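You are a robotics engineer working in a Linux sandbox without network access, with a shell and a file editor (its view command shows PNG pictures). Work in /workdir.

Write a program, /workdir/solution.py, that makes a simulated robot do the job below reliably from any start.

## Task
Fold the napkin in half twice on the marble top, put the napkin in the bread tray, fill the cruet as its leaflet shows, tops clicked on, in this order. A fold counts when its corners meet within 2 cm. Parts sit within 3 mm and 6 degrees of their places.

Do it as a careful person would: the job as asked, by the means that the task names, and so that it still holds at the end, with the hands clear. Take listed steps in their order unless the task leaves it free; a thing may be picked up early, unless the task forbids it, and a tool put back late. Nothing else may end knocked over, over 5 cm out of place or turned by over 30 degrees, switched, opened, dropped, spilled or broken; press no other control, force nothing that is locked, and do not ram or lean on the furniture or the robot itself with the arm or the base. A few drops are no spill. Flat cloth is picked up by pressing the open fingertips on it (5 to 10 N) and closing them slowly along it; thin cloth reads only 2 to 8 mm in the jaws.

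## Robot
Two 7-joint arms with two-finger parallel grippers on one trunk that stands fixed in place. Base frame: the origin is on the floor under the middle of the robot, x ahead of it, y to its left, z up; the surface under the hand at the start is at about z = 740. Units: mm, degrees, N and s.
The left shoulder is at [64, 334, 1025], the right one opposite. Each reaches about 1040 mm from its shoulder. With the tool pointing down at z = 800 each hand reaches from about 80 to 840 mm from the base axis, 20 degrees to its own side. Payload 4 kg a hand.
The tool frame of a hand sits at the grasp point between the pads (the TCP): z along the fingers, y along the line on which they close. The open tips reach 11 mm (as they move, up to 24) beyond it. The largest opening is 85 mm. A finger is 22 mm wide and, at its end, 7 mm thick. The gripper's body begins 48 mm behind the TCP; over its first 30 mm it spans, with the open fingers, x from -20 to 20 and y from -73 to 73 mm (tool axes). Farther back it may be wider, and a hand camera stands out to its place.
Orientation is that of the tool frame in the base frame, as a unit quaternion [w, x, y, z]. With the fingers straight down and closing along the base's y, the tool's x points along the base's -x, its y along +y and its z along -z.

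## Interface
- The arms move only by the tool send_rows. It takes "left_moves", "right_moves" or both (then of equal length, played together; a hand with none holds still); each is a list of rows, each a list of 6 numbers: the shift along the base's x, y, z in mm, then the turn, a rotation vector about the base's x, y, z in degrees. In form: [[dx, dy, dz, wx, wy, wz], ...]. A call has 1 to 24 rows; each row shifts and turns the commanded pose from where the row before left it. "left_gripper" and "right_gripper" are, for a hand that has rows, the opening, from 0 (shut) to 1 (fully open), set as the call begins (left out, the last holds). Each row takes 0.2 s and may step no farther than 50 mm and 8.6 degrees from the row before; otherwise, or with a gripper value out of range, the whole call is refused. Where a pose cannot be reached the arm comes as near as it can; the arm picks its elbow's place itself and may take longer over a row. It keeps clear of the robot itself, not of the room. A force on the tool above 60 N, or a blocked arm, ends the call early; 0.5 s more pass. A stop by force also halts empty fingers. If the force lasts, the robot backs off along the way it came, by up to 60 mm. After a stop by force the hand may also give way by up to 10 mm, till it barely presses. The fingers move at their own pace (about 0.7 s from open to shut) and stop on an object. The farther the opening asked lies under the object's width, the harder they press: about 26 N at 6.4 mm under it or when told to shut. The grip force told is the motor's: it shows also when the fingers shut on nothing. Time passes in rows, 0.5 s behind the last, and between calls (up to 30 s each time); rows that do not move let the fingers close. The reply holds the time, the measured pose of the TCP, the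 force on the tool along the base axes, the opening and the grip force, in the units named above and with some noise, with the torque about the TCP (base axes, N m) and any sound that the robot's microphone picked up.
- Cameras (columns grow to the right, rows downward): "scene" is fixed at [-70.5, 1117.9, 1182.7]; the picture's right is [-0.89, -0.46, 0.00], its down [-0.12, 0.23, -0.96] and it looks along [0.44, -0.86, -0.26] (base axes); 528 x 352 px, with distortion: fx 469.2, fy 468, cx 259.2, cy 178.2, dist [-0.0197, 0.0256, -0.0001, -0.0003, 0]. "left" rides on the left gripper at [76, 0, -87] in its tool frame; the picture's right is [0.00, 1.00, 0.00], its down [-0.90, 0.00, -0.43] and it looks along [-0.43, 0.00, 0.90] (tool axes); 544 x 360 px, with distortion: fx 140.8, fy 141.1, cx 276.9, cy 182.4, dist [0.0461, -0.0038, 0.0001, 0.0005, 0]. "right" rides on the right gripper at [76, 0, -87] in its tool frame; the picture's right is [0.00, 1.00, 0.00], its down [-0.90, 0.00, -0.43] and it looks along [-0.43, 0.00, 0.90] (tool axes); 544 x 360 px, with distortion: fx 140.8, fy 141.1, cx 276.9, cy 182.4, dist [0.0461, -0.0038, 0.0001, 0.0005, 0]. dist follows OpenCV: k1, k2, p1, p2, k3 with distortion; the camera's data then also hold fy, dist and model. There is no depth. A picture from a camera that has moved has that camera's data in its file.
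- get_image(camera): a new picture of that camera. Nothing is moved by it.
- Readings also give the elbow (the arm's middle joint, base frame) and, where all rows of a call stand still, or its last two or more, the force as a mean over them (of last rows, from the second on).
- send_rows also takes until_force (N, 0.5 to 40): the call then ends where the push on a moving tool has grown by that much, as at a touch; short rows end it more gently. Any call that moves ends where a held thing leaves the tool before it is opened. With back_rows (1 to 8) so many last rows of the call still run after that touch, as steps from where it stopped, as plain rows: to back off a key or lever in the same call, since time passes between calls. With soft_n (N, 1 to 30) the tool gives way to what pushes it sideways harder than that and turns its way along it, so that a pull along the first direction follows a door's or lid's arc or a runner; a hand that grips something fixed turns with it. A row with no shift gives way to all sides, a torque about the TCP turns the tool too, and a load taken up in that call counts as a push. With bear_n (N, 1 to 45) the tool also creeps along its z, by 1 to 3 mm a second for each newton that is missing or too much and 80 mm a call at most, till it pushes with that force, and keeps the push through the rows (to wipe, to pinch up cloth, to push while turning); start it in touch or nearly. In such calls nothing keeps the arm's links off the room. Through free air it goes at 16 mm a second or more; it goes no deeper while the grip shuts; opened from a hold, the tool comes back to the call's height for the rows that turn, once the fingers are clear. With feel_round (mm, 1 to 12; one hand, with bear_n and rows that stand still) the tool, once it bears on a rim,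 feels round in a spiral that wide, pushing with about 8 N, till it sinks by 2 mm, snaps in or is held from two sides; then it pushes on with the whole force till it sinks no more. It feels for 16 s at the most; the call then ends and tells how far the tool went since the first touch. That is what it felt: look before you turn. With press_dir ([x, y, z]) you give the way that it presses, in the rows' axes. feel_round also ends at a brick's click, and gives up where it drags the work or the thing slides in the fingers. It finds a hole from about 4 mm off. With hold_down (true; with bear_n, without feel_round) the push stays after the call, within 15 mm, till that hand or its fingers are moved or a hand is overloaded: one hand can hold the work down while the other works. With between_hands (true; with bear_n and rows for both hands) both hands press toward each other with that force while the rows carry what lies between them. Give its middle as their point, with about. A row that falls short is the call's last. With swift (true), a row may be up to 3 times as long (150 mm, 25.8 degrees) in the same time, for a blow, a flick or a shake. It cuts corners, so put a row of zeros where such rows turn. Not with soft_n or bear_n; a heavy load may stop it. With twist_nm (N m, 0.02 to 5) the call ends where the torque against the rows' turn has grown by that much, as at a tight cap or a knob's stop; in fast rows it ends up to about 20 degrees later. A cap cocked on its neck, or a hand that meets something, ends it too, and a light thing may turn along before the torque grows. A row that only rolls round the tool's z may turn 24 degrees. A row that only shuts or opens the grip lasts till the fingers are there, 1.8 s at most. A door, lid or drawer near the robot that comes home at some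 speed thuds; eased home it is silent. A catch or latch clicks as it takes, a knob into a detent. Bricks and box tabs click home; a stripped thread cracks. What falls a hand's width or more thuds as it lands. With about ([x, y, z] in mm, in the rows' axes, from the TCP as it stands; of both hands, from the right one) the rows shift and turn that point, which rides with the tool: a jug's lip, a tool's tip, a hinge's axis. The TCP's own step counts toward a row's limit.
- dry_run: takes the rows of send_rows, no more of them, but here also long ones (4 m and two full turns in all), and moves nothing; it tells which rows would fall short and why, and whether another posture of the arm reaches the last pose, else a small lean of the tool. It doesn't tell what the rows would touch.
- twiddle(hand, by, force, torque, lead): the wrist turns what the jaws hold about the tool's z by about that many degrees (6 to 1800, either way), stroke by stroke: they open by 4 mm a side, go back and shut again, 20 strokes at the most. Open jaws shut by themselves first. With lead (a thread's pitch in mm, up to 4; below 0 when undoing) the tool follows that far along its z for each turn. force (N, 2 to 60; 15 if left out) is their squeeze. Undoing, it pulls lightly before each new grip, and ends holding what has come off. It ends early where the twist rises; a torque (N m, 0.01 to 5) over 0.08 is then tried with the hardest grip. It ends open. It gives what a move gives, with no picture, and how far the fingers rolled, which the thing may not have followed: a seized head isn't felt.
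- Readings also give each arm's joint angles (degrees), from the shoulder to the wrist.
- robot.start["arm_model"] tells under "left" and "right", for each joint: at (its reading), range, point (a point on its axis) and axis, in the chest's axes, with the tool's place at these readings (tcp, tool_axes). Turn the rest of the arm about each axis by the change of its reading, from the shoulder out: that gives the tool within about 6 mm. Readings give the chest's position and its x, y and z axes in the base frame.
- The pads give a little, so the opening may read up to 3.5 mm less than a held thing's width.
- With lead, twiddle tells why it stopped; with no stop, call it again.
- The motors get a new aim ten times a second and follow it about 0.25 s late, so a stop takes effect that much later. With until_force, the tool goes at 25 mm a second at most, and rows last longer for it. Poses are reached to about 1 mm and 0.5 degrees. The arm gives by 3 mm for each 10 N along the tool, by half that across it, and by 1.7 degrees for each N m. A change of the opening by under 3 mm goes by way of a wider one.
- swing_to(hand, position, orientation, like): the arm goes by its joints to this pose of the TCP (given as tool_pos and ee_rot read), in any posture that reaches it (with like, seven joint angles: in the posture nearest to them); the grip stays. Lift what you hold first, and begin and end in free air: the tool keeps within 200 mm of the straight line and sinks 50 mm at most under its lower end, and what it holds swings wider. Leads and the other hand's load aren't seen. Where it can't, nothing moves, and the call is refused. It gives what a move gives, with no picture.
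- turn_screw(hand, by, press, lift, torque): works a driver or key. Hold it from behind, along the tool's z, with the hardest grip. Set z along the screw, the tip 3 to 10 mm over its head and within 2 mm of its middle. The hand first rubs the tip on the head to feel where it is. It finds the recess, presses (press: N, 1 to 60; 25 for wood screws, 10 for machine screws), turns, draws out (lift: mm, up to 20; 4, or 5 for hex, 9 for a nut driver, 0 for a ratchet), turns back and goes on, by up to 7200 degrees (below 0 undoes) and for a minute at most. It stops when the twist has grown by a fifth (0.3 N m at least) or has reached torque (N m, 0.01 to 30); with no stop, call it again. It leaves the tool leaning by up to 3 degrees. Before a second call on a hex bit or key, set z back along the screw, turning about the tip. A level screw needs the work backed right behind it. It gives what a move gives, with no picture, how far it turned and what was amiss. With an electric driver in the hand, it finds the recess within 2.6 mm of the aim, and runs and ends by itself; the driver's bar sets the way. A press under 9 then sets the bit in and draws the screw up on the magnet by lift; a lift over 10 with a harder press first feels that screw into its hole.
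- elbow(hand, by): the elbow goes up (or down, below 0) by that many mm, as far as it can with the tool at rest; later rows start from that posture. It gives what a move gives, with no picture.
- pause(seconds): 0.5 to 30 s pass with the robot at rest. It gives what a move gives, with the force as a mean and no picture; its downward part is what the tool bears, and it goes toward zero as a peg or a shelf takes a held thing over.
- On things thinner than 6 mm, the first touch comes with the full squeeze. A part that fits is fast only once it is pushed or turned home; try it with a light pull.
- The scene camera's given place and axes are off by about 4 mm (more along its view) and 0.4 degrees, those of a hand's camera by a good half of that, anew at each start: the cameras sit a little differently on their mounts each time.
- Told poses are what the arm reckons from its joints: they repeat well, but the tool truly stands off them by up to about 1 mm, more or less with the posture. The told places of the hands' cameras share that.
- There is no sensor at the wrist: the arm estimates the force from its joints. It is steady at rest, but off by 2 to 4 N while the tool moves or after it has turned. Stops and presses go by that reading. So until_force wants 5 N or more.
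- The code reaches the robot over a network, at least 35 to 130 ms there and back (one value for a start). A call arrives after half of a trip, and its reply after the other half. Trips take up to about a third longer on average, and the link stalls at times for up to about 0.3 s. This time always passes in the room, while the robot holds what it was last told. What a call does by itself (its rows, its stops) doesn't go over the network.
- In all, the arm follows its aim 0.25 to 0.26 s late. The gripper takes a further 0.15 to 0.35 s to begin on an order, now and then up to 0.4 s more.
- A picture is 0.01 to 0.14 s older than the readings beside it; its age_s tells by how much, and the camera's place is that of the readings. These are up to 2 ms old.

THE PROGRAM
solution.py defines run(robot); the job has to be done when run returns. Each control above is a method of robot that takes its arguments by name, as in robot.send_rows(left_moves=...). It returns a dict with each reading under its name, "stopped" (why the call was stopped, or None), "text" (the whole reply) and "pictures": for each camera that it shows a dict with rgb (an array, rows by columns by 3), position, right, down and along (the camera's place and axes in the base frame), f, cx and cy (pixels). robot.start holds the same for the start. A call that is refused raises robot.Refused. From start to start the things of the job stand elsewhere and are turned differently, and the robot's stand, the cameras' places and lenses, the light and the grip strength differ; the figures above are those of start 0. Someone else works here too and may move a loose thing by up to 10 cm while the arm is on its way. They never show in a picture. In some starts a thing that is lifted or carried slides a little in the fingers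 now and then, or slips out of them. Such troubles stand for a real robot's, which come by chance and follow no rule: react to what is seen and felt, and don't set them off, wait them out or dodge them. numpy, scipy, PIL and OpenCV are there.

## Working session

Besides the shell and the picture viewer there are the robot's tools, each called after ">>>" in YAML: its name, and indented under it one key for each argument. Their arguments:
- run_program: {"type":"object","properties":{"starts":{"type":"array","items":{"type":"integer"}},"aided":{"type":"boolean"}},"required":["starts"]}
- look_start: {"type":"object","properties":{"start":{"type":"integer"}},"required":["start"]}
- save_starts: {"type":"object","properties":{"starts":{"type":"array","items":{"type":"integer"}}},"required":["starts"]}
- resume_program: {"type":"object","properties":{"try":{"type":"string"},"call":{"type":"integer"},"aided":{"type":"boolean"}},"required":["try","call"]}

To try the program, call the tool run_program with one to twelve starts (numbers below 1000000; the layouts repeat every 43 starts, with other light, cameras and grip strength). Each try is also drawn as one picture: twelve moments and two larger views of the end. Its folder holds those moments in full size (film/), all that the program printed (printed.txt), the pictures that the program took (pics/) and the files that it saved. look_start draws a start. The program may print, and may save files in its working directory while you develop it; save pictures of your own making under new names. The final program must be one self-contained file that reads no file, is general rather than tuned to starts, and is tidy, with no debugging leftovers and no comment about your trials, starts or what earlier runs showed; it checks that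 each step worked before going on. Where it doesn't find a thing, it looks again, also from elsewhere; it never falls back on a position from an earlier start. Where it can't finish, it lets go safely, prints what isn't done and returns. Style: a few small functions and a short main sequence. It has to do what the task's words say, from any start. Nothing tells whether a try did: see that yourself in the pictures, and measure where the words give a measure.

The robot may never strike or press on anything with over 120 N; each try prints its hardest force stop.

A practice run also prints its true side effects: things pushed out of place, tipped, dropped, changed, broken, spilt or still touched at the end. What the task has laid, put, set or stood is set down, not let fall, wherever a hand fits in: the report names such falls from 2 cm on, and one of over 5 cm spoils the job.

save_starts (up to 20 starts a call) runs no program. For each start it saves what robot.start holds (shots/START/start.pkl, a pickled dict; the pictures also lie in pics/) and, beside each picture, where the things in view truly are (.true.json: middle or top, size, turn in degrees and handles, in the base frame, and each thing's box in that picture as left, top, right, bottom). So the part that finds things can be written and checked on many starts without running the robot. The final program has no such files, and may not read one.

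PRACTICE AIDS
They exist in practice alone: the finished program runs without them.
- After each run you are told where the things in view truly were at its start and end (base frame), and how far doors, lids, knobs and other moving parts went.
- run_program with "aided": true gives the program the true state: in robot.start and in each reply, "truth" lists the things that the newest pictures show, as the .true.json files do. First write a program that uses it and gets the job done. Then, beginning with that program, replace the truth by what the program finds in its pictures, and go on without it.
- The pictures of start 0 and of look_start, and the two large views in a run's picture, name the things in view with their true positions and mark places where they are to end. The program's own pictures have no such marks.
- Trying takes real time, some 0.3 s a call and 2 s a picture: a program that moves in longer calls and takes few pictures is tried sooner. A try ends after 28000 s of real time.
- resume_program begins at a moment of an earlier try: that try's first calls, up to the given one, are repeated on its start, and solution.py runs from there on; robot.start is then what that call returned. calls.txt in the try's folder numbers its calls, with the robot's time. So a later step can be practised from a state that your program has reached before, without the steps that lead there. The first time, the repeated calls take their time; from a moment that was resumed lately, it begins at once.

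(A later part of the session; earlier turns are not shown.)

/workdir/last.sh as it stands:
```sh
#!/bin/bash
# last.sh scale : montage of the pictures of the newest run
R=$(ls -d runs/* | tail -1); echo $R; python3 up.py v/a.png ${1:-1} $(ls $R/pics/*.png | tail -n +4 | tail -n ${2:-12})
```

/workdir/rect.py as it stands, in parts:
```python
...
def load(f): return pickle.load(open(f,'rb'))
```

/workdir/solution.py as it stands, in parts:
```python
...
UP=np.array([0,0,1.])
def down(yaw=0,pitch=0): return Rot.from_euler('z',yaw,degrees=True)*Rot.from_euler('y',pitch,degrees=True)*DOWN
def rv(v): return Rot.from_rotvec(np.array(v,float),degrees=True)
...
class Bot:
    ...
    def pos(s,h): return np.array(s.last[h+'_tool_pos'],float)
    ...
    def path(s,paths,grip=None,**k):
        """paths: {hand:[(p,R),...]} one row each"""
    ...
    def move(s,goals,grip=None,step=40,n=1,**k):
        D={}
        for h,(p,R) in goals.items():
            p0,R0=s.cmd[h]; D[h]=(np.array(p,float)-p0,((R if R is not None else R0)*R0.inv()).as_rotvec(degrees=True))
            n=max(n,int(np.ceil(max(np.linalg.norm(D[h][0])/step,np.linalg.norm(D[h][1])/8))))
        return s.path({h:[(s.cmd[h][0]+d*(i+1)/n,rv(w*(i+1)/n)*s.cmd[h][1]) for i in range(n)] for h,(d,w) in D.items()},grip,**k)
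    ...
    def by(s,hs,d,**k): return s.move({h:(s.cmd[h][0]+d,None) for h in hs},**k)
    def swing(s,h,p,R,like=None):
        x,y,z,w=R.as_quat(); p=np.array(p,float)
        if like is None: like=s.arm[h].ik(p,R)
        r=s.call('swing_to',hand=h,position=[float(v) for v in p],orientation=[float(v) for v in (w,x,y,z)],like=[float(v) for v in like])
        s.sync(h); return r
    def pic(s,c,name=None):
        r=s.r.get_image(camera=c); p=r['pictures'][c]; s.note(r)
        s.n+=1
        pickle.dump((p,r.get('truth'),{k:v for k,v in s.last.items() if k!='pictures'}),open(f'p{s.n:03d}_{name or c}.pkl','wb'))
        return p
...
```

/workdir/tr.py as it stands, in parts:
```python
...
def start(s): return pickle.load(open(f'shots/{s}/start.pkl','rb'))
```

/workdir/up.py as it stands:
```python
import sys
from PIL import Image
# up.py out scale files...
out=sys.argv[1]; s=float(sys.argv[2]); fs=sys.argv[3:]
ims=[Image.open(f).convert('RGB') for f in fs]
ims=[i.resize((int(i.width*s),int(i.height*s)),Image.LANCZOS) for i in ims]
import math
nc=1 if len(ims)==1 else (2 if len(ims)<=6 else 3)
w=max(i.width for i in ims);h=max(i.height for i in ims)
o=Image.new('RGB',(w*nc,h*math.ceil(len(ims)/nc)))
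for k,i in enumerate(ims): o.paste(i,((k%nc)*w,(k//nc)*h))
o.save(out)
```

```bash
cd /workdir; ./last.sh; cat $(ls -d runs/* | tail -1)/printed.txt
```

```text
runs/006_start4
 NAP [[408.0, 170.0, 741.0], [437.0, -112.0, 741.0], [734.0, -90.0, 741.0], [703.0, 206.0, 741.0]] 757.0 1.0 {}
above 12.3 left [434.0, 152.6, 766.1] F [-0.9, -0.8, 8.1] gap 40.5 0.1 J [ 24.  39.  -1. 113.   1.  28.  59.] E [302.9, 225.0, 1352.0]
above 12.3 right [460.0, -89.6, 766.1] F [0.4, -2.1, 0.0] gap 40.5 0.1 J [ 29.  43.  -3. 102.   4.  35.  61.] E [313.8, -196.9, 1333.0]
bear 14.1 left [434.1, 152.7, 768.5] F [1.1, -1.3, 8.8] gap 40.5 0.0 J [ 24.  39.  -1. 113.   1.  29.  59.] E [301.1, 226.0, 1353.9]
bear 14.1 right [459.9, -89.3, 763.5] F [-1.0, -3.3, 8.0] gap 40.7 1.2 J [ 29.  43.  -3. 102.   4.  35.  61.] E [316.0, -195.9, 1330.8]
shut 15.7 left [433.6, 152.8, 770.7] F [0.0, -0.9, 8.2] gap 29.5 0.1 J [ 24.  38.  -1. 113.   1.  29.  59.] E [300.1, 226.9, 1354.9]
shut 15.7 right [460.5, -88.7, 764.8] F [-0.4, -2.5, 7.2] gap 28.8 2.0 J [ 29.  43.  -3. 102.   4.  35.  61.] E [314.9, -197.0, 1331.9]
shut 17.3 left [434.5, 153.0, 772.0] F [-0.7, -0.3, 8.5] gap 19.6 0.1 J [ 24.  38.  -1. 113.   1.  29.  59.] E [299.0, 228.0, 1356.1]
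shut 17.3 right [460.4, -88.6, 765.3] F [-0.8, -0.9, 7.0] gap 19.2 1.4 J [ 28.  43.  -4. 102.   4.  34.  61.] E [314.9, -198.2, 1332.2]
shut 18.9 left [434.7, 152.2, 774.2] F [0.1, 0.0, 9.4] gap 9.2 0.1 J [ 24.  38.  -1. 112.   1.  30.  59.] E [297.9, 228.0, 1357.0]
shut 18.9 right [461.7, -89.0, 765.2] F [0.3, -1.6, 7.9] gap 8.4 0.5 J [ 28.  43.  -4. 102.   4.  35.  61.] E [315.8, -198.1, 1332.0]
shut 24.9 left [433.7, 152.4, 786.5] F [0.3, -0.5, 8.3] gap 0.0 25.4 J [ 24.  36.  -1. 112.   1.  31.  59.] E [289.1, 232.0, 1363.9]
shut 24.9 right [462.1, -88.9, 765.0] F [1.4, -1.3, 5.9] gap 2.0 16.7 J [ 28.  43.  -4. 102.   4.  34.  61.] E [314.9, -198.1, 1331.8]
pinched NAP [[409.0, 179.0, 741.0], [450.0, -109.0, 741.0], [717.0, -102.0, 741.0], [703.0, 197.0, 741.0]] 754.0 0.98 {}
{'left': array([434.8, 152.5, 741. ]), 'right': array([459.9, -89.7, 741. ])} 47.414082527160645
pinched NAP [[409.0, 179.0, 741.0], [450.0, -109.0, 741.0], [717.0, -102.0, 741.0], [703.0, 197.0, 741.0]] 754.0 0.98 {}
lifted NAP [[407.0, 179.0, 741.0], [456.0, -110.0, 753.0], [711.0, -107.0, 741.0], [703.0, 191.0, 741.0]] 780.0 0.97 {}
 25.9 left [433.9, 153.0, 816.1] F [-0.3, 0.6, 9.2] gap 0.0 26.0 J [ 24.  33.  -1. 111.   1.  36.  58.] E [268.9, 242.1, 1379.1]
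 25.9 right [459.7, -89.8, 790.8] F [-0.1, -2.0, -1.6] gap 2.0 16.5 J [ 28.  40.  -4. 102.   4.  38.  61.] E [301.9, -206.9, 1346.1]
mid NAP [[436.0, 88.0, 741.0], [586.0, -102.0, 823.0], [709.0, -109.0, 741.0], [699.0, 190.0, 741.0]] 849.0 0.68 {}
end NAP [[495.0, 61.0, 741.0], [707.0, -94.0, 744.0], [710.0, -110.0, 741.0], [698.0, 189.0, 741.0]] 765.0 0.52 {}
 30.8 left [695.1, 185.0, 774.1] F [0.1, 0.1, 8.9] gap 0.0 25.3 J [13. 62. -0. 54.  0. 64. 71.] E [423.0, 253.1, 1222.9]
 30.8 right [719.9, -72.4, 770.0] F [0.0, -2.0, -1.4] gap 2.0 17.0 J [20. 74. -4. 28.  4. 78. 73.] E [440.0, -195.0, 1144.2]
open NAP [[495.0, 61.0, 741.0], [708.0, -94.0, 743.0], [712.0, -110.0, 741.0], [698.0, 189.0, 741.0]] 765.0 0.52 {}
up NAP [[495.0, 61.0, 741.0], [708.0, -94.0, 743.0], [712.0, -110.0, 741.0], [698.0, 189.0, 741.0]] 765.0 0.52 {}
84.26380848884583
```

View /workdir/v/a.png

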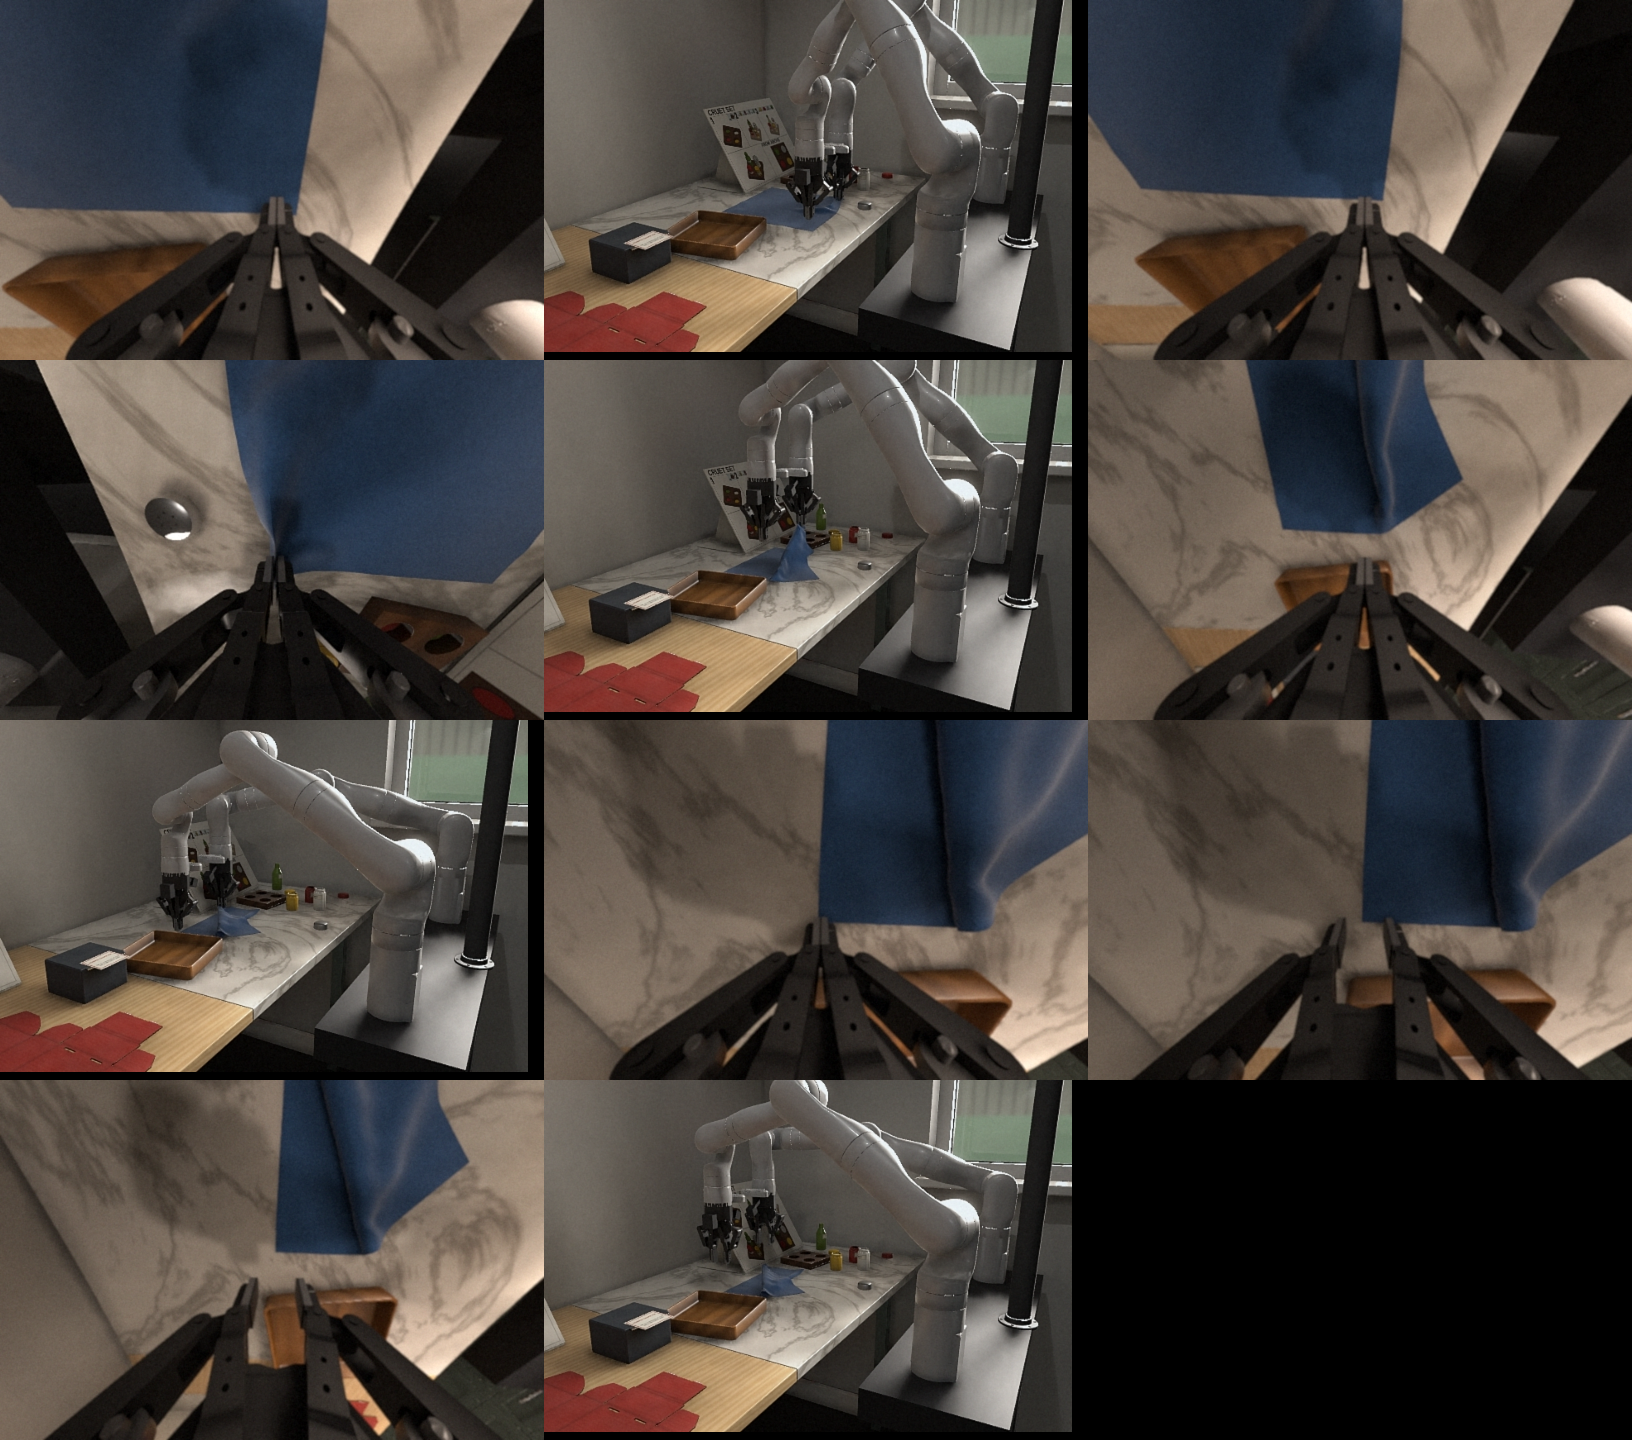

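>>> save_starts:
  starts: [47,90,133,176,219,262,305,348]

```text
shots/47: start.pkl, pics/000_scene.true.json, pics/000_right.true.json, pics/000_left.true.json
shots/90: start.pkl, pics/000_scene.true.json, pics/000_right.true.json, pics/000_left.true.json
shots/133: start.pkl, pics/000_scene.true.json, pics/000_right.true.json, pics/000_left.true.json
shots/176: start.pkl, pics/000_scene.true.json, pics/000_right.true.json, pics/000_left.true.json
shots/219: start.pkl, pics/000_scene.true.json, pics/000_right.true.json, pics/000_left.true.json
shots/262: start.pkl, pics/000_scene.true.json, pics/000_right.true.json, pics/000_left.true.json
shots/305: start.pkl, pics/000_scene.true.json, pics/000_right.true.json, pics/000_left.true.json
shots/348: start.pkl, pics/000_scene.true.json, pics/000_right.true.json, pics/000_left.true.json
```

```bash
cd /workdir; cat > mk.py <<'E'
# mk.py files... : concatenates dev files into solution.py, with a table from start readings to start numbers
import sys,glob,pickle,os
tab={}
for f in glob.glob('shots/*/start.pkl'):
    d=pickle.load(open(f,'rb')); tab[tuple(d['left_tool_pos']+d['right_tool_pos'])]=int(f.split('/')[1])
src=''.join(open('dev/'+f+'.py').read()+'\n' for f in sys.argv[1:])
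src+=f"\nTAB={tab!r}\ndef which(robot):\n    k=np.array(robot.start['left_tool_pos']+robot.start['right_tool_pos'])\n    return TAB[min(TAB,key=lambda t:np.abs(k-t).sum())]\n"
open('solution.py','w').write(src)
E
cat > dev/cl.py <<'E'
LR=('left','right')
def unit(v): return v/np.linalg.norm(v)
def flat(v): return unit(v*[1,1,0])
def corners(b): return np.array(b.T['napkin']['own_corners'])
def nap(b,tag=''):
    n=b.T['napkin']; print(tag,'NAP',np.array(n['own_corners']).astype(int).tolist(),n['top_z'],n['lies_open'],{k:v for k,v in n.items() if k not in('name','own_corners','top_z','lies_open','corners','box','centre')})
def tipz(gap): return 24-13*(max(gap-10,0)/75)**2
def sh(b,hs,tag):
    for h in hs:
        l=b.last; print('  ',tag,l['clock'],h,b.pos(h),'dz',round(b.pos(h)[2]-b.cmd[h][0][2],1),'F',l[h+'_contact_force'],'gap',l[h+'_finger_gap'],l[h+'_grasp_force'])
def pinch(b,P,R,gap=40,press=2.4,steps=3,z=741.5,shift=None):
    hs=list(P)
    b.move({h:(np.r_[P[h][:2],800],R[h]) for h in hs},grip=gap/85)
    b.move({h:(np.r_[P[h][:2],z+tipz(gap)+5],R[h]) for h in hs},n=3)
    sh(b,hs,'above')
    b.move({h:(np.r_[P[h][:2],z+tipz(gap)-press],R[h]) for h in hs},n=3)
    sh(b,hs,'press')
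    for g in np.linspace(gap,0,steps+1)[1:]:
        b.move({h:(np.r_[P[h][:2]+(0 if shift is None else shift[:2]*(gap-g)/2),z+tipz(g)-press],R[h]) for h in hs},n=2,grip=g/85)
    b.by(hs,[0,0,0],n=2)
    sh(b,hs,'shut')
def arc(b,B,R,height,n=16,split=None):
    hs=list(B); A={h:b.cmd[h] for h in hs}; path={h:[] for h in hs}
    for k in range(1,n+1):
        s=(1-np.cos(np.pi*k/n))/2
        for h in hs:
            p=A[h][0]+(B[h]-A[h][0])*s; p[2]+=height*np.sin(np.pi*k/n); path[h].append((p,rv((R[h]*A[h][1].inv()).as_rotvec(degrees=True)*k/n)*A[h][1]))
    if split:
        b.path({h:path[h][:n//2] for h in hs}); split()
        b.path({h:path[h][n//2:] for h in hs})
    else: b.path(path)
E
cat > dev/e3.py <<'E'
def run(robot):
    b=Bot(robot); t=time.time(); s=which(robot)
    gap,inu={4:(40,25),47:(24,16),90:(30,12),133:(20,6)}[s]; print('VAR',gap,inu)
    b.swing('right',[450,-150,950],down(-90))
    b.swing('left',[450,200,950],down(-90+180))
    c=corners(b); nap(b)
    u=flat(c[3]-c[0]+c[2]-c[1]); v=np.cross(UP,u); a=np.degrees(np.arctan2(u[1],u[0]))
    P={'left':c[0]+inu*u-14*v,'right':c[1]+inu*u+14*v}
    R={'left':down(a+90),'right':down(a-90)}
    pinch(b,P,R,gap=gap); nap(b,'pinched')
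    b.pic('right')
    b.move({'left':(b.cmd['left'][0]+20*UP+6*v,None),'right':(b.cmd['right'][0]+20*UP-6*v,None)},n=3); b.pic('right'); nap(b,'lifted'); sh(b,LR,'lifted')
    c=corners(b)
    B={'left':c[3]-14*v+30*UP,'right':c[2]+14*v+30*UP}
    arc(b,B,R,80,split=lambda:(b.pic('scene'),nap(b,'mid')))
    b.pic('right'); nap(b,'end'); sh(b,LR,'end')
    b.by(LR,[0,0,0],n=3,grip=.3); nap(b,'open'); b.pic('right')
    b.by(LR,[0,0,80],n=6); b.pic('right'); nap(b,'up'); print(time.time()-t)
E
python3 mk.py base cl e3
```

```text
(no output)
```

>>> run_program:
  starts: [4,47,90,133]
  aided: true

```text
start 4: the program ran to its end; ended at 33 s after 20 calls; force stops 0; side effects: none; picture: runs/008_start4/film.png
truly, at the start (base frame, mm): napkin middle [571.0, 44.0, 741.0], its own corners [[408.0, 170.0, 741.0], [437.0, -112.0, 741.0], [734.0, -90.0, 741.0], [703.0, 206.0, 741.0]], 100% lying open; marble top top [643.0, -15.0, 740.0], turned -90.0 degrees; tray top [591.0, 344.0, 745.0], turned -78.0 degrees; cruet stand middle [644.0, -218.0, 751.0], turned -98.0 degrees; oil bottle middle [688.0, -409.0, 791.0], turned -66.0 degrees; salt shaker middle [442.0, -238.0, 775.0], turned 155.0 degrees; chilli pot middle [503.0, -306.0, 767.0], turned -88.0 degrees; cheese pot middle [520.0, -192.0, 767.0], turned 4.0 degrees; bottle cap middle [530.0, -428.0, 748.0], turned -21.0 degrees; shaker top middle [364.0, -60.0, 749.0], turned -80.0 degrees; chilli pot lid middle [423.0, -424.0, 747.0], turned -40.0 degrees; cheese pot lid middle [613.0, -369.0, 747.0], turned 175.0 degrees; bread tray middle [591.0, 344.0, 757.0], turned -78.0 degrees
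truly, at the end (base frame, mm): napkin middle [648.0, 51.0, 741.0], its own corners [[671.0, 202.0, 744.0], [702.0, -90.0, 748.0], [706.0, -92.0, 741.0], [675.0, 203.0, 741.0]], 51% lying open; marble top top [643.0, -15.0, 740.0], turned -90.0 degrees; tray top [591.0, 344.0, 745.0], turned -78.0 degrees; cruet stand middle [644.0, -218.0, 751.0], turned -98.0 degrees; oil bottle middle [688.0, -409.0, 791.0], turned -66.0 degrees; salt shaker middle [442.0, -238.0, 775.0], turned 155.0 degrees; chilli pot middle [503.0, -306.0, 767.0], turned -88.0 degrees; cheese pot middle [520.0, -192.0, 767.0], turned 4.0 degrees; bottle cap middle [530.0, -428.0, 748.0], turned -21.0 degrees; shaker top middle [364.0, -60.0, 749.0], turned -80.0 degrees; chilli pot lid middle [423.0, -424.0, 747.0], turned -40.0 degrees; cheese pot lid middle [613.0, -369.0, 747.0], turned 175.0 degrees; cruet leaflet middle [851.0, -196.0, 873.0], turned -87.0 degrees; bread tray middle [591.0, 344.0, 757.0], turned -78.0 degrees; label feeder middle [641.0, 548.0, 777.0], turned -90.0 degrees; label middle [588.0, 548.0, 816.0], turned -90.0 degrees
VAR 40 25
 NAP [[408, 170, 741], [437, -112, 741], [734, -90, 741], [703, 206, 741]] 757.0 1.0 {}
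   above 12.1 left [433.9 158.3 768.7] dz 0.3 F [-1.5, -0.7, 6.8] gap 40.5 0.1
   above 12.1 right [460.7 -95.6 768.2] dz -0.2 F [0.3, -2.4, 0.1] gap 40.5 0.1
   press 13.3 left [434.1 158.4 763.4] dz 2.4 F [0.0, -0.8, 13.8] gap 40.7 0.6
   press 13.3 right [461.  -95.3 763.3] dz 2.3 F [-0.6, -2.8, 4.6] gap 40.7 1.0
   shut 23.5 left [434.9 157.8 765.3] dz 2.2 F [0.0, 0.0, 14.1] gap 2.0 8.3
   shut 23.5 right [462.2 -95.2 765.2] dz 2.1 F [1.4, -1.8, 2.3] gap 2.0 34.6
pinched NAP [[422, 170, 740], [450, -110, 741], [718, -91, 741], [685, 207, 741]] 755.0 0.95 {}
lifted NAP [[426, 178, 745], [456, -116, 745], [713, -90, 741], [682, 204, 741]] 773.0 0.91 {}
   lifted 24.8 left [433.3 164.6 783.3] dz 0.2 F [0.8, -0.4, 9.8] gap 2.0 8.3
   lifted 24.8 right [ 461.3 -101.8  783. ] dz -0.1 F [1.7, -1.4, -1.8] gap 2.0 35.1
mid NAP [[550, 190, 818], [582, -103, 818], [711, -90, 741], [679, 203, 741]] 846.0 0.52 {}
end NAP [[667, 202, 743], [698, -91, 742], [704, -93, 740], [673, 202, 741]] 760.0 0.47 {}
   end 29.4 left [682.6 189.4 770.9] dz -0.1 F [-0.1, -0.4, 6.5] gap 2.0 8.3
   end 29.4 right [711.5 -76.2 770.2] dz -0.8 F [0.3, -2.7, 0.0] gap 2.0 35.0
open NAP [[666, 202, 743], [697, -91, 743], [706, -92, 741], [674, 203, 741]] 755.0 0.48 {}
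up NAP [[671, 202, 744], [702, -90, 748], [706, -92, 741], [675, 203, 741]] 750.0 0.51 {}
87.99770975112915

start 47: the program ran to its end; ended at 39 s after 20 calls; force stops 0; side effects: none; picture: runs/008_start47/film.png
truly, at the start (base frame, mm): napkin middle [571.0, 44.0, 741.0], its own corners [[408.0, 170.0, 741.0], [437.0, -112.0, 741.0], [734.0, -90.0, 741.0], [703.0, 206.0, 741.0]], 100% lying open; marble top top [643.0, -15.0, 740.0], turned -90.0 degrees; tray top [591.0, 344.0, 745.0], turned -78.0 degrees; cruet stand middle [644.0, -218.0, 751.0], turned -98.0 degrees; oil bottle middle [688.0, -409.0, 791.0], turned -66.0 degrees; salt shaker middle [442.0, -238.0, 775.0], turned 155.0 degrees; chilli pot middle [503.0, -306.0, 767.0], turned -88.0 degrees; cheese pot middle [520.0, -192.0, 767.0], turned 4.0 degrees; bottle cap middle [530.0, -428.0, 748.0], turned -21.0 degrees; shaker top middle [364.0, -60.0, 749.0], turned -80.0 degrees; chilli pot lid middle [423.0, -424.0, 747.0], turned -40.0 degrees; cheese pot lid middle [613.0, -369.0, 747.0], turned 175.0 degrees; bread tray middle [591.0, 344.0, 757.0], turned -78.0 degrees; cruet leaflet middle [851.0, -196.0, 873.0], turned -87.0 degrees
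truly, at the end (base frame, mm): napkin middle [562.0, 41.0, 741.0], its own corners [[407.0, 168.0, 741.0], [432.0, -112.0, 741.0], [725.0, -93.0, 741.0], [695.0, 204.0, 741.0]], 99% lying open; marble top top [643.0, -15.0, 740.0], turned -90.0 degrees; tray top [591.0, 344.0, 745.0], turned -78.0 degrees; cruet stand middle [644.0, -218.0, 751.0], turned -98.0 degrees; oil bottle middle [688.0, -409.0, 791.0], turned -66.0 degrees; salt shaker middle [442.0, -238.0, 775.0], turned 155.0 degrees; chilli pot middle [503.0, -306.0, 767.0], turned -88.0 degrees; cheese pot middle [520.0, -192.0, 767.0], turned 4.0 degrees; bottle cap middle [530.0, -428.0, 748.0], turned -21.0 degrees; shaker top middle [364.0, -60.0, 749.0], turned -80.0 degrees; chilli pot lid middle [423.0, -424.0, 747.0], turned -40.0 degrees; cheese pot lid middle [613.0, -369.0, 747.0], turned 175.0 degrees; cruet leaflet middle [851.0, -196.0, 873.0], turned -87.0 degrees; bread tray middle [591.0, 344.0, 757.0], turned -78.0 degrees; label feeder middle [641.0, 548.0, 777.0], turned -90.0 degrees; label middle [588.0, 548.0, 816.0], turned -90.0 degrees
VAR 24 16
 NAP [[408, 170, 741], [437, -112, 741], [734, -90, 741], [703, 206, 741]] 757.0 1.0 {}
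   above 19.0 left [424.5 157.6 769.7] dz -0.3 F [-1.4, -0.8, 1.9] gap 24.2 0.0
   above 19.0 right [451.1 -96.1 769.8] dz -0.2 F [1.2, -1.0, 0.3] gap 23.8 0.0
   press 20.1 left [425.5 156.8 765.1] dz 2.5 F [-1.0, 0.6, 5.5] gap 24.2 0.1
   press 20.1 right [451.4 -96.  765. ] dz 2.4 F [0.4, -1.3, 7.4] gap 23.8 0.1
   shut 30.0 left [426.  156.8 765.1] dz 2.0 F [-0.8, 0.7, 5.1] gap 0.0 6.5
   shut 30.0 right [452.3 -95.4 765. ] dz 1.9 F [2.5, -1.9, 6.3] gap 0.0 7.4
pinched NAP [[423, 169, 740], [451, -107, 740], [725, -93, 741], [695, 204, 741]] 752.0 0.97 {}
lifted NAP [[407, 168, 741], [432, -112, 741], [725, -93, 741], [695, 204, 741]] 749.0 0.99 {}
   lifted 31.2 left [424.6 163.  783. ] dz -0.1 F [-3.2, 0.3, 1.2] gap 0.0 5.8
   lifted 31.2 right [ 451.8 -102.2  782.7] dz -0.4 F [-0.2, -0.9, 0.6] gap 0.0 7.1
mid NAP [[407, 168, 741], [432, -112, 741], [725, -93, 741], [695, 204, 741]] 749.0 0.99 {}
end NAP [[407, 168, 741], [432, -112, 741], [725, -93, 741], [695, 204, 741]] 749.0 0.99 {}
   end 35.6 left [696.7 189.8 771.7] dz 0.7 F [-2.6, -1.8, 2.4] gap 0.0 5.8
   end 35.6 right [723.6 -79.1 771. ] dz 0.0 F [1.3, -0.4, 2.0] gap 0.0 7.2
open NAP [[407, 168, 741], [432, -112, 741], [725, -93, 741], [695, 204, 741]] 749.0 0.99 {}
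up NAP [[407, 168, 741], [432, -112, 741], [725, -93, 741], [695, 204, 741]] 749.0 0.99 {}
70.67265057563782

start 90: the program ran to its end; ended at 40 s after 20 calls; force stops 0; side effects: none; picture: runs/008_start90/film.png
truly, at the start (base frame, mm): napkin middle [571.0, 44.0, 741.0], its own corners [[408.0, 170.0, 741.0], [437.0, -112.0, 741.0], [734.0, -90.0, 741.0], [703.0, 206.0, 741.0]], 100% lying open; marble top top [643.0, -15.0, 740.0], turned -90.0 degrees; tray top [591.0, 344.0, 745.0], turned -78.0 degrees; cruet stand middle [644.0, -218.0, 751.0], turned -98.0 degrees; oil bottle middle [688.0, -409.0, 791.0], turned -66.0 degrees; salt shaker middle [442.0, -238.0, 775.0], turned 155.0 degrees; chilli pot middle [503.0, -306.0, 767.0], turned -88.0 degrees; cheese pot middle [520.0, -192.0, 767.0], turned 4.0 degrees; bottle cap middle [530.0, -428.0, 748.0], turned -21.0 degrees; shaker top middle [364.0, -60.0, 749.0], turned -80.0 degrees; chilli pot lid middle [423.0, -424.0, 747.0], turned -40.0 degrees; cheese pot lid middle [613.0, -369.0, 747.0], turned 175.0 degrees; bread tray middle [591.0, 344.0, 757.0], turned -78.0 degrees; cruet leaflet middle [851.0, -196.0, 873.0], turned -87.0 degrees
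truly, at the end (base frame, mm): napkin middle [642.0, 57.0, 741.0], its own corners [[708.0, 206.0, 747.0], [732.0, -73.0, 755.0], [714.0, -83.0, 741.0], [681.0, 208.0, 741.0]], 54% lying open; marble top top [643.0, -15.0, 740.0], turned -90.0 degrees; tray top [591.0, 344.0, 745.0], turned -78.0 degrees; cruet stand middle [644.0, -218.0, 751.0], turned -98.0 degrees; oil bottle middle [688.0, -409.0, 791.0], turned -66.0 degrees; salt shaker middle [442.0, -238.0, 775.0], turned 155.0 degrees; chilli pot middle [503.0, -306.0, 767.0], turned -88.0 degrees; cheese pot middle [520.0, -192.0, 767.0], turned 4.0 degrees; bottle cap middle [530.0, -428.0, 748.0], turned -21.0 degrees; shaker top middle [364.0, -60.0, 749.0], turned -80.0 degrees; chilli pot lid middle [423.0, -424.0, 747.0], turned -40.0 degrees; cheese pot lid middle [613.0, -369.0, 747.0], turned 175.0 degrees; cruet leaflet middle [851.0, -196.0, 873.0], turned -87.0 degrees; bread tray middle [591.0, 344.0, 757.0], turned -78.0 degrees; label feeder middle [641.0, 548.0, 777.0], turned -90.0 degrees; label middle [588.0, 548.0, 816.0], turned -90.0 degrees
VAR 30 12
 NAP [[408, 170, 741], [437, -112, 741], [734, -90, 741], [703, 206, 741]] 757.0 1.0 {}
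   above 19.1 left [420.8 157.1 769.7] dz 0.1 F [-1.9, 0.3, 2.8] gap 30.0 0.1
   above 19.1 right [447.8 -96.4 769.7] dz 0.1 F [-0.8, 3.3, 0.7] gap 30.0 0.1
   press 20.3 left [421.  157.1 764.9] dz 2.7 F [-3.5, 1.1, 6.7] gap 30.3 0.6
   press 20.3 right [448.1 -96.4 764.7] dz 2.5 F [-1.2, 4.1, 3.4] gap 30.0 0.1
   shut 30.4 left [422.  156.4 765.7] dz 2.6 F [-1.6, -1.2, 6.2] gap 1.9 14.0
   shut 30.4 right [449.1 -96.4 765.1] dz 2.0 F [-0.1, 3.4, 3.4] gap 1.9 25.0
pinched NAP [[417, 166, 740], [450, -108, 742], [720, -92, 741], [684, 206, 741]] 752.0 0.93 {}
lifted NAP [[408, 165, 752], [450, -113, 760], [713, -91, 741], [683, 205, 741]] 769.0 0.92 {}
   lifted 31.8 left [420.  161.5 783.2] dz 0.1 F [-0.5, -1.1, 0.7] gap 1.9 14.7
   lifted 31.8 right [ 448.4 -101.4  783.5] dz 0.4 F [-2.8, 5.9, 0.7] gap 1.9 25.0
mid NAP [[544, 179, 821], [582, -100, 834], [713, -91, 741], [682, 205, 741]] 843.0 0.57 {}
end NAP [[669, 190, 744], [713, -87, 748], [713, -91, 741], [681, 206, 741]] 757.0 0.48 {}
   end 36.5 left [684.  189.6 771.7] dz 0.7 F [-1.1, -4.0, 1.7] gap 1.9 14.6
   end 36.5 right [711.6 -75.2 771.7] dz 0.7 F [-1.5, 7.3, -0.3] gap 1.9 25.4
open NAP [[666, 188, 743], [710, -68, 763], [714, -83, 741], [682, 206, 741]] 763.0 0.51 {}
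up NAP [[708, 206, 747], [732, -73, 755], [714, -83, 741], [681, 208, 741]] 755.0 0.54 {}
98.6094799041748

start 133: the program ran to its end; ended at 28 s after 20 calls; force stops 0; side effects: none; picture: runs/008_start133/film.png
truly, at the start (base frame, mm): napkin middle [571.0, 44.0, 741.0], its own corners [[408.0, 170.0, 741.0], [437.0, -112.0, 741.0], [734.0, -90.0, 741.0], [703.0, 206.0, 741.0]], 100% lying open; marble top top [643.0, -15.0, 740.0], turned -90.0 degrees; tray top [591.0, 344.0, 745.0], turned -78.0 degrees; cruet stand middle [644.0, -218.0, 751.0], turned -98.0 degrees; oil bottle middle [688.0, -409.0, 791.0], turned -66.0 degrees; salt shaker middle [442.0, -238.0, 775.0], turned 155.0 degrees; chilli pot middle [503.0, -306.0, 767.0], turned -88.0 degrees; cheese pot middle [520.0, -192.0, 767.0], turned 4.0 degrees; bottle cap middle [530.0, -428.0, 748.0], turned -21.0 degrees; shaker top middle [364.0, -60.0, 749.0], turned -80.0 degrees; chilli pot lid middle [423.0, -424.0, 747.0], turned -40.0 degrees; cheese pot lid middle [613.0, -369.0, 747.0], turned 175.0 degrees; bread tray middle [591.0, 344.0, 757.0], turned -78.0 degrees
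truly, at the end (base frame, mm): napkin middle [567.0, 42.0, 741.0], its own corners [[405.0, 169.0, 741.0], [433.0, -114.0, 741.0], [730.0, -91.0, 741.0], [699.0, 206.0, 741.0]], 100% lying open; marble top top [643.0, -15.0, 740.0], turned -90.0 degrees; tray top [591.0, 344.0, 745.0], turned -78.0 degrees; cruet stand middle [644.0, -218.0, 751.0], turned -98.0 degrees; oil bottle middle [688.0, -409.0, 791.0], turned -66.0 degrees; salt shaker middle [442.0, -238.0, 775.0], turned 155.0 degrees; chilli pot middle [503.0, -306.0, 767.0], turned -88.0 degrees; cheese pot middle [520.0, -192.0, 767.0], turned 4.0 degrees; bottle cap middle [530.0, -428.0, 748.0], turned -21.0 degrees; shaker top middle [364.0, -60.0, 749.0], turned -80.0 degrees; chilli pot lid middle [423.0, -424.0, 747.0], turned -40.0 degrees; cheese pot lid middle [613.0, -369.0, 747.0], turned 175.0 degrees; cruet leaflet middle [852.0, -196.0, 873.0], turned -87.0 degrees; bread tray middle [591.0, 344.0, 757.0], turned -78.0 degrees; label feeder middle [641.0, 548.0, 777.0], turned -90.0 degrees; label middle [588.0, 548.0, 816.0], turned -90.0 degrees
VAR 20 6
 NAP [[408, 170, 741], [437, -112, 741], [734, -90, 741], [703, 206, 741]] 757.0 1.0 {}
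   above 12.1 left [415.4 156.6 769.5] dz -0.8 F [0.2, 0.3, 4.2] gap 19.6 0.0
   above 12.1 right [441.6 -97.5 770.3] dz 0.0 F [-0.7, 2.1, 2.7] gap 20.1 0.0
   press 13.3 left [416.  156.7 765.2] dz 2.3 F [-1.5, 1.8, 11.1] gap 19.6 0.1
   press 13.3 right [442.2 -97.  765.2] dz 2.3 F [-1.8, 0.6, 8.4] gap 20.1 0.1
   shut 18.8 left [416.3 155.6 765. ] dz 1.9 F [1.1, 1.3, 9.7] gap 0.0 22.0
   shut 18.8 right [443.5 -96.8 765.1] dz 2.0 F [0.1, 1.0, 7.4] gap 0.0 15.7
pinched NAP [[408, 169, 740], [435, -110, 741], [730, -91, 741], [699, 206, 741]] 757.0 1.0 {}
lifted NAP [[405, 169, 741], [433, -114, 741], [730, -91, 741], [699, 206, 741]] 755.0 1.0 {}
   lifted 20.0 left [414.5 162.6 782.4] dz -0.7 F [-0.1, 0.8, 1.8] gap 0.0 21.4
   lifted 20.0 right [ 442.6 -104.3  782.8] dz -0.3 F [-0.1, 0.2, 2.6] gap 0.0 14.9
mid NAP [[405, 169, 741], [433, -114, 741], [730, -91, 741], [699, 206, 741]] 755.0 1.0 {}
end NAP [[405, 169, 741], [433, -114, 741], [730, -91, 741], [699, 206, 741]] 755.0 1.0 {}
   end 24.4 left [699.8 192.  770. ] dz -1.0 F [-0.1, 0.6, 4.9] gap 0.0 21.5
   end 24.4 right [728.9 -76.7 770.4] dz -0.6 F [-1.2, 0.8, 2.6] gap 0.0 15.5
open NAP [[405, 169, 741], [433, -114, 741], [730, -91, 741], [699, 206, 741]] 755.0 1.0 {}
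up NAP [[405, 169, 741], [433, -114, 741], [730, -91, 741], [699, 206, 741]] 755.0 1.0 {}
52.640400648117065
```

```bash
cd /workdir; cat > mont.py <<'E'
# mont.py nruns : one row of pictures for each of the newest runs
import sys,glob,cv2,numpy as np
n=int(sys.argv[1]); sc=float(sys.argv[2]) if len(sys.argv)>2 else 1; crop=len(sys.argv)>3
rows=[]
for R in sorted(glob.glob('runs/*'))[-n:]:
    ims=[]
    for f in sorted(glob.glob(R+'/pics/*.png'))[3:]:
        im=cv2.imread(f)
        im=cv2.resize(im,(544,360))
        if crop: im=im[60:260,150:400] if 'scene' not in f else im[100:300,130:380]
        im=np.clip(255*(im/np.percentile(im,99))**0.8,0,255).astype(np.uint8)
        ims.append(cv2.resize(im,None,fx=sc,fy=sc,interpolation=cv2.INTER_CUBIC))
    rows.append(np.hstack(ims))
W=max(r.shape[1] for r in rows)
cv2.imwrite('v/a.png',np.vstack([np.pad(r,((0,0),(0,W-r.shape[1]),(0,0))) for r in rows]))
E
python3 mont.py 4 1.2 c
```

```text
(no output)
```

View /workdir/v/a.png

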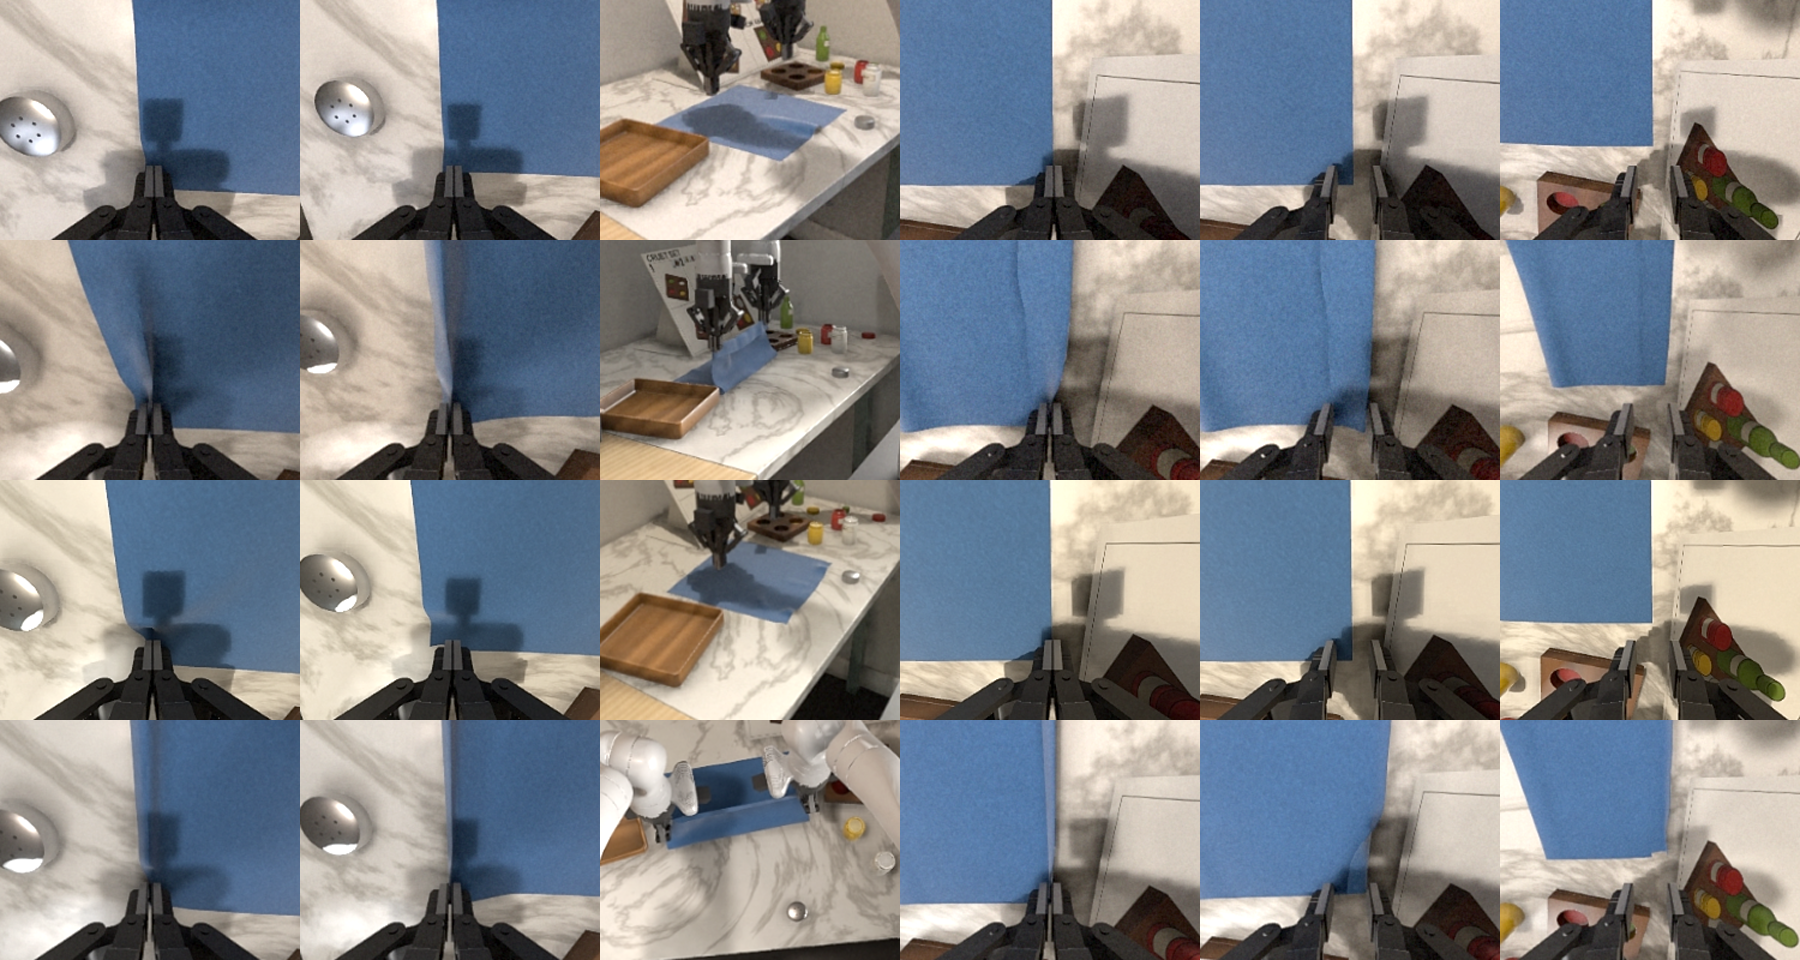

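```bash
cd /workdir; ls runs dev; cat runs/008_start90/calls.txt; R=runs/008_start90/pics; python3 up.py v/a.png 1.5 $(ls $R/*_right.png | tail -n 3) $(ls runs/008_start4/pics/*_right.png | tail -n 3)
```

```text
dev:
base.py
cl.py
e1.py
e2.py
e3.py

runs:
004_start0
005_start4
006_start4
008_start133
008_start4
008_start47
008_start90
1 11.5 s swing_to
2 15.9 s swing_to
3 17.8 s send_rows
4 19.1 s send_rows
5 20.3 s send_rows
6 22.1 s send_rows
7 23.6 s send_rows
8 29.4 s send_rows
9 30.4 s send_rows
10 30.6 s get_image
11 31.8 s send_rows
12 31.9 s get_image
13 34.2 s send_rows
14 34.3 s get_image
15 36.5 s send_rows
16 36.7 s get_image
17 38.3 s send_rows
18 38.4 s get_image
19 40.3 s send_rows
20 40.4 s get_image
```

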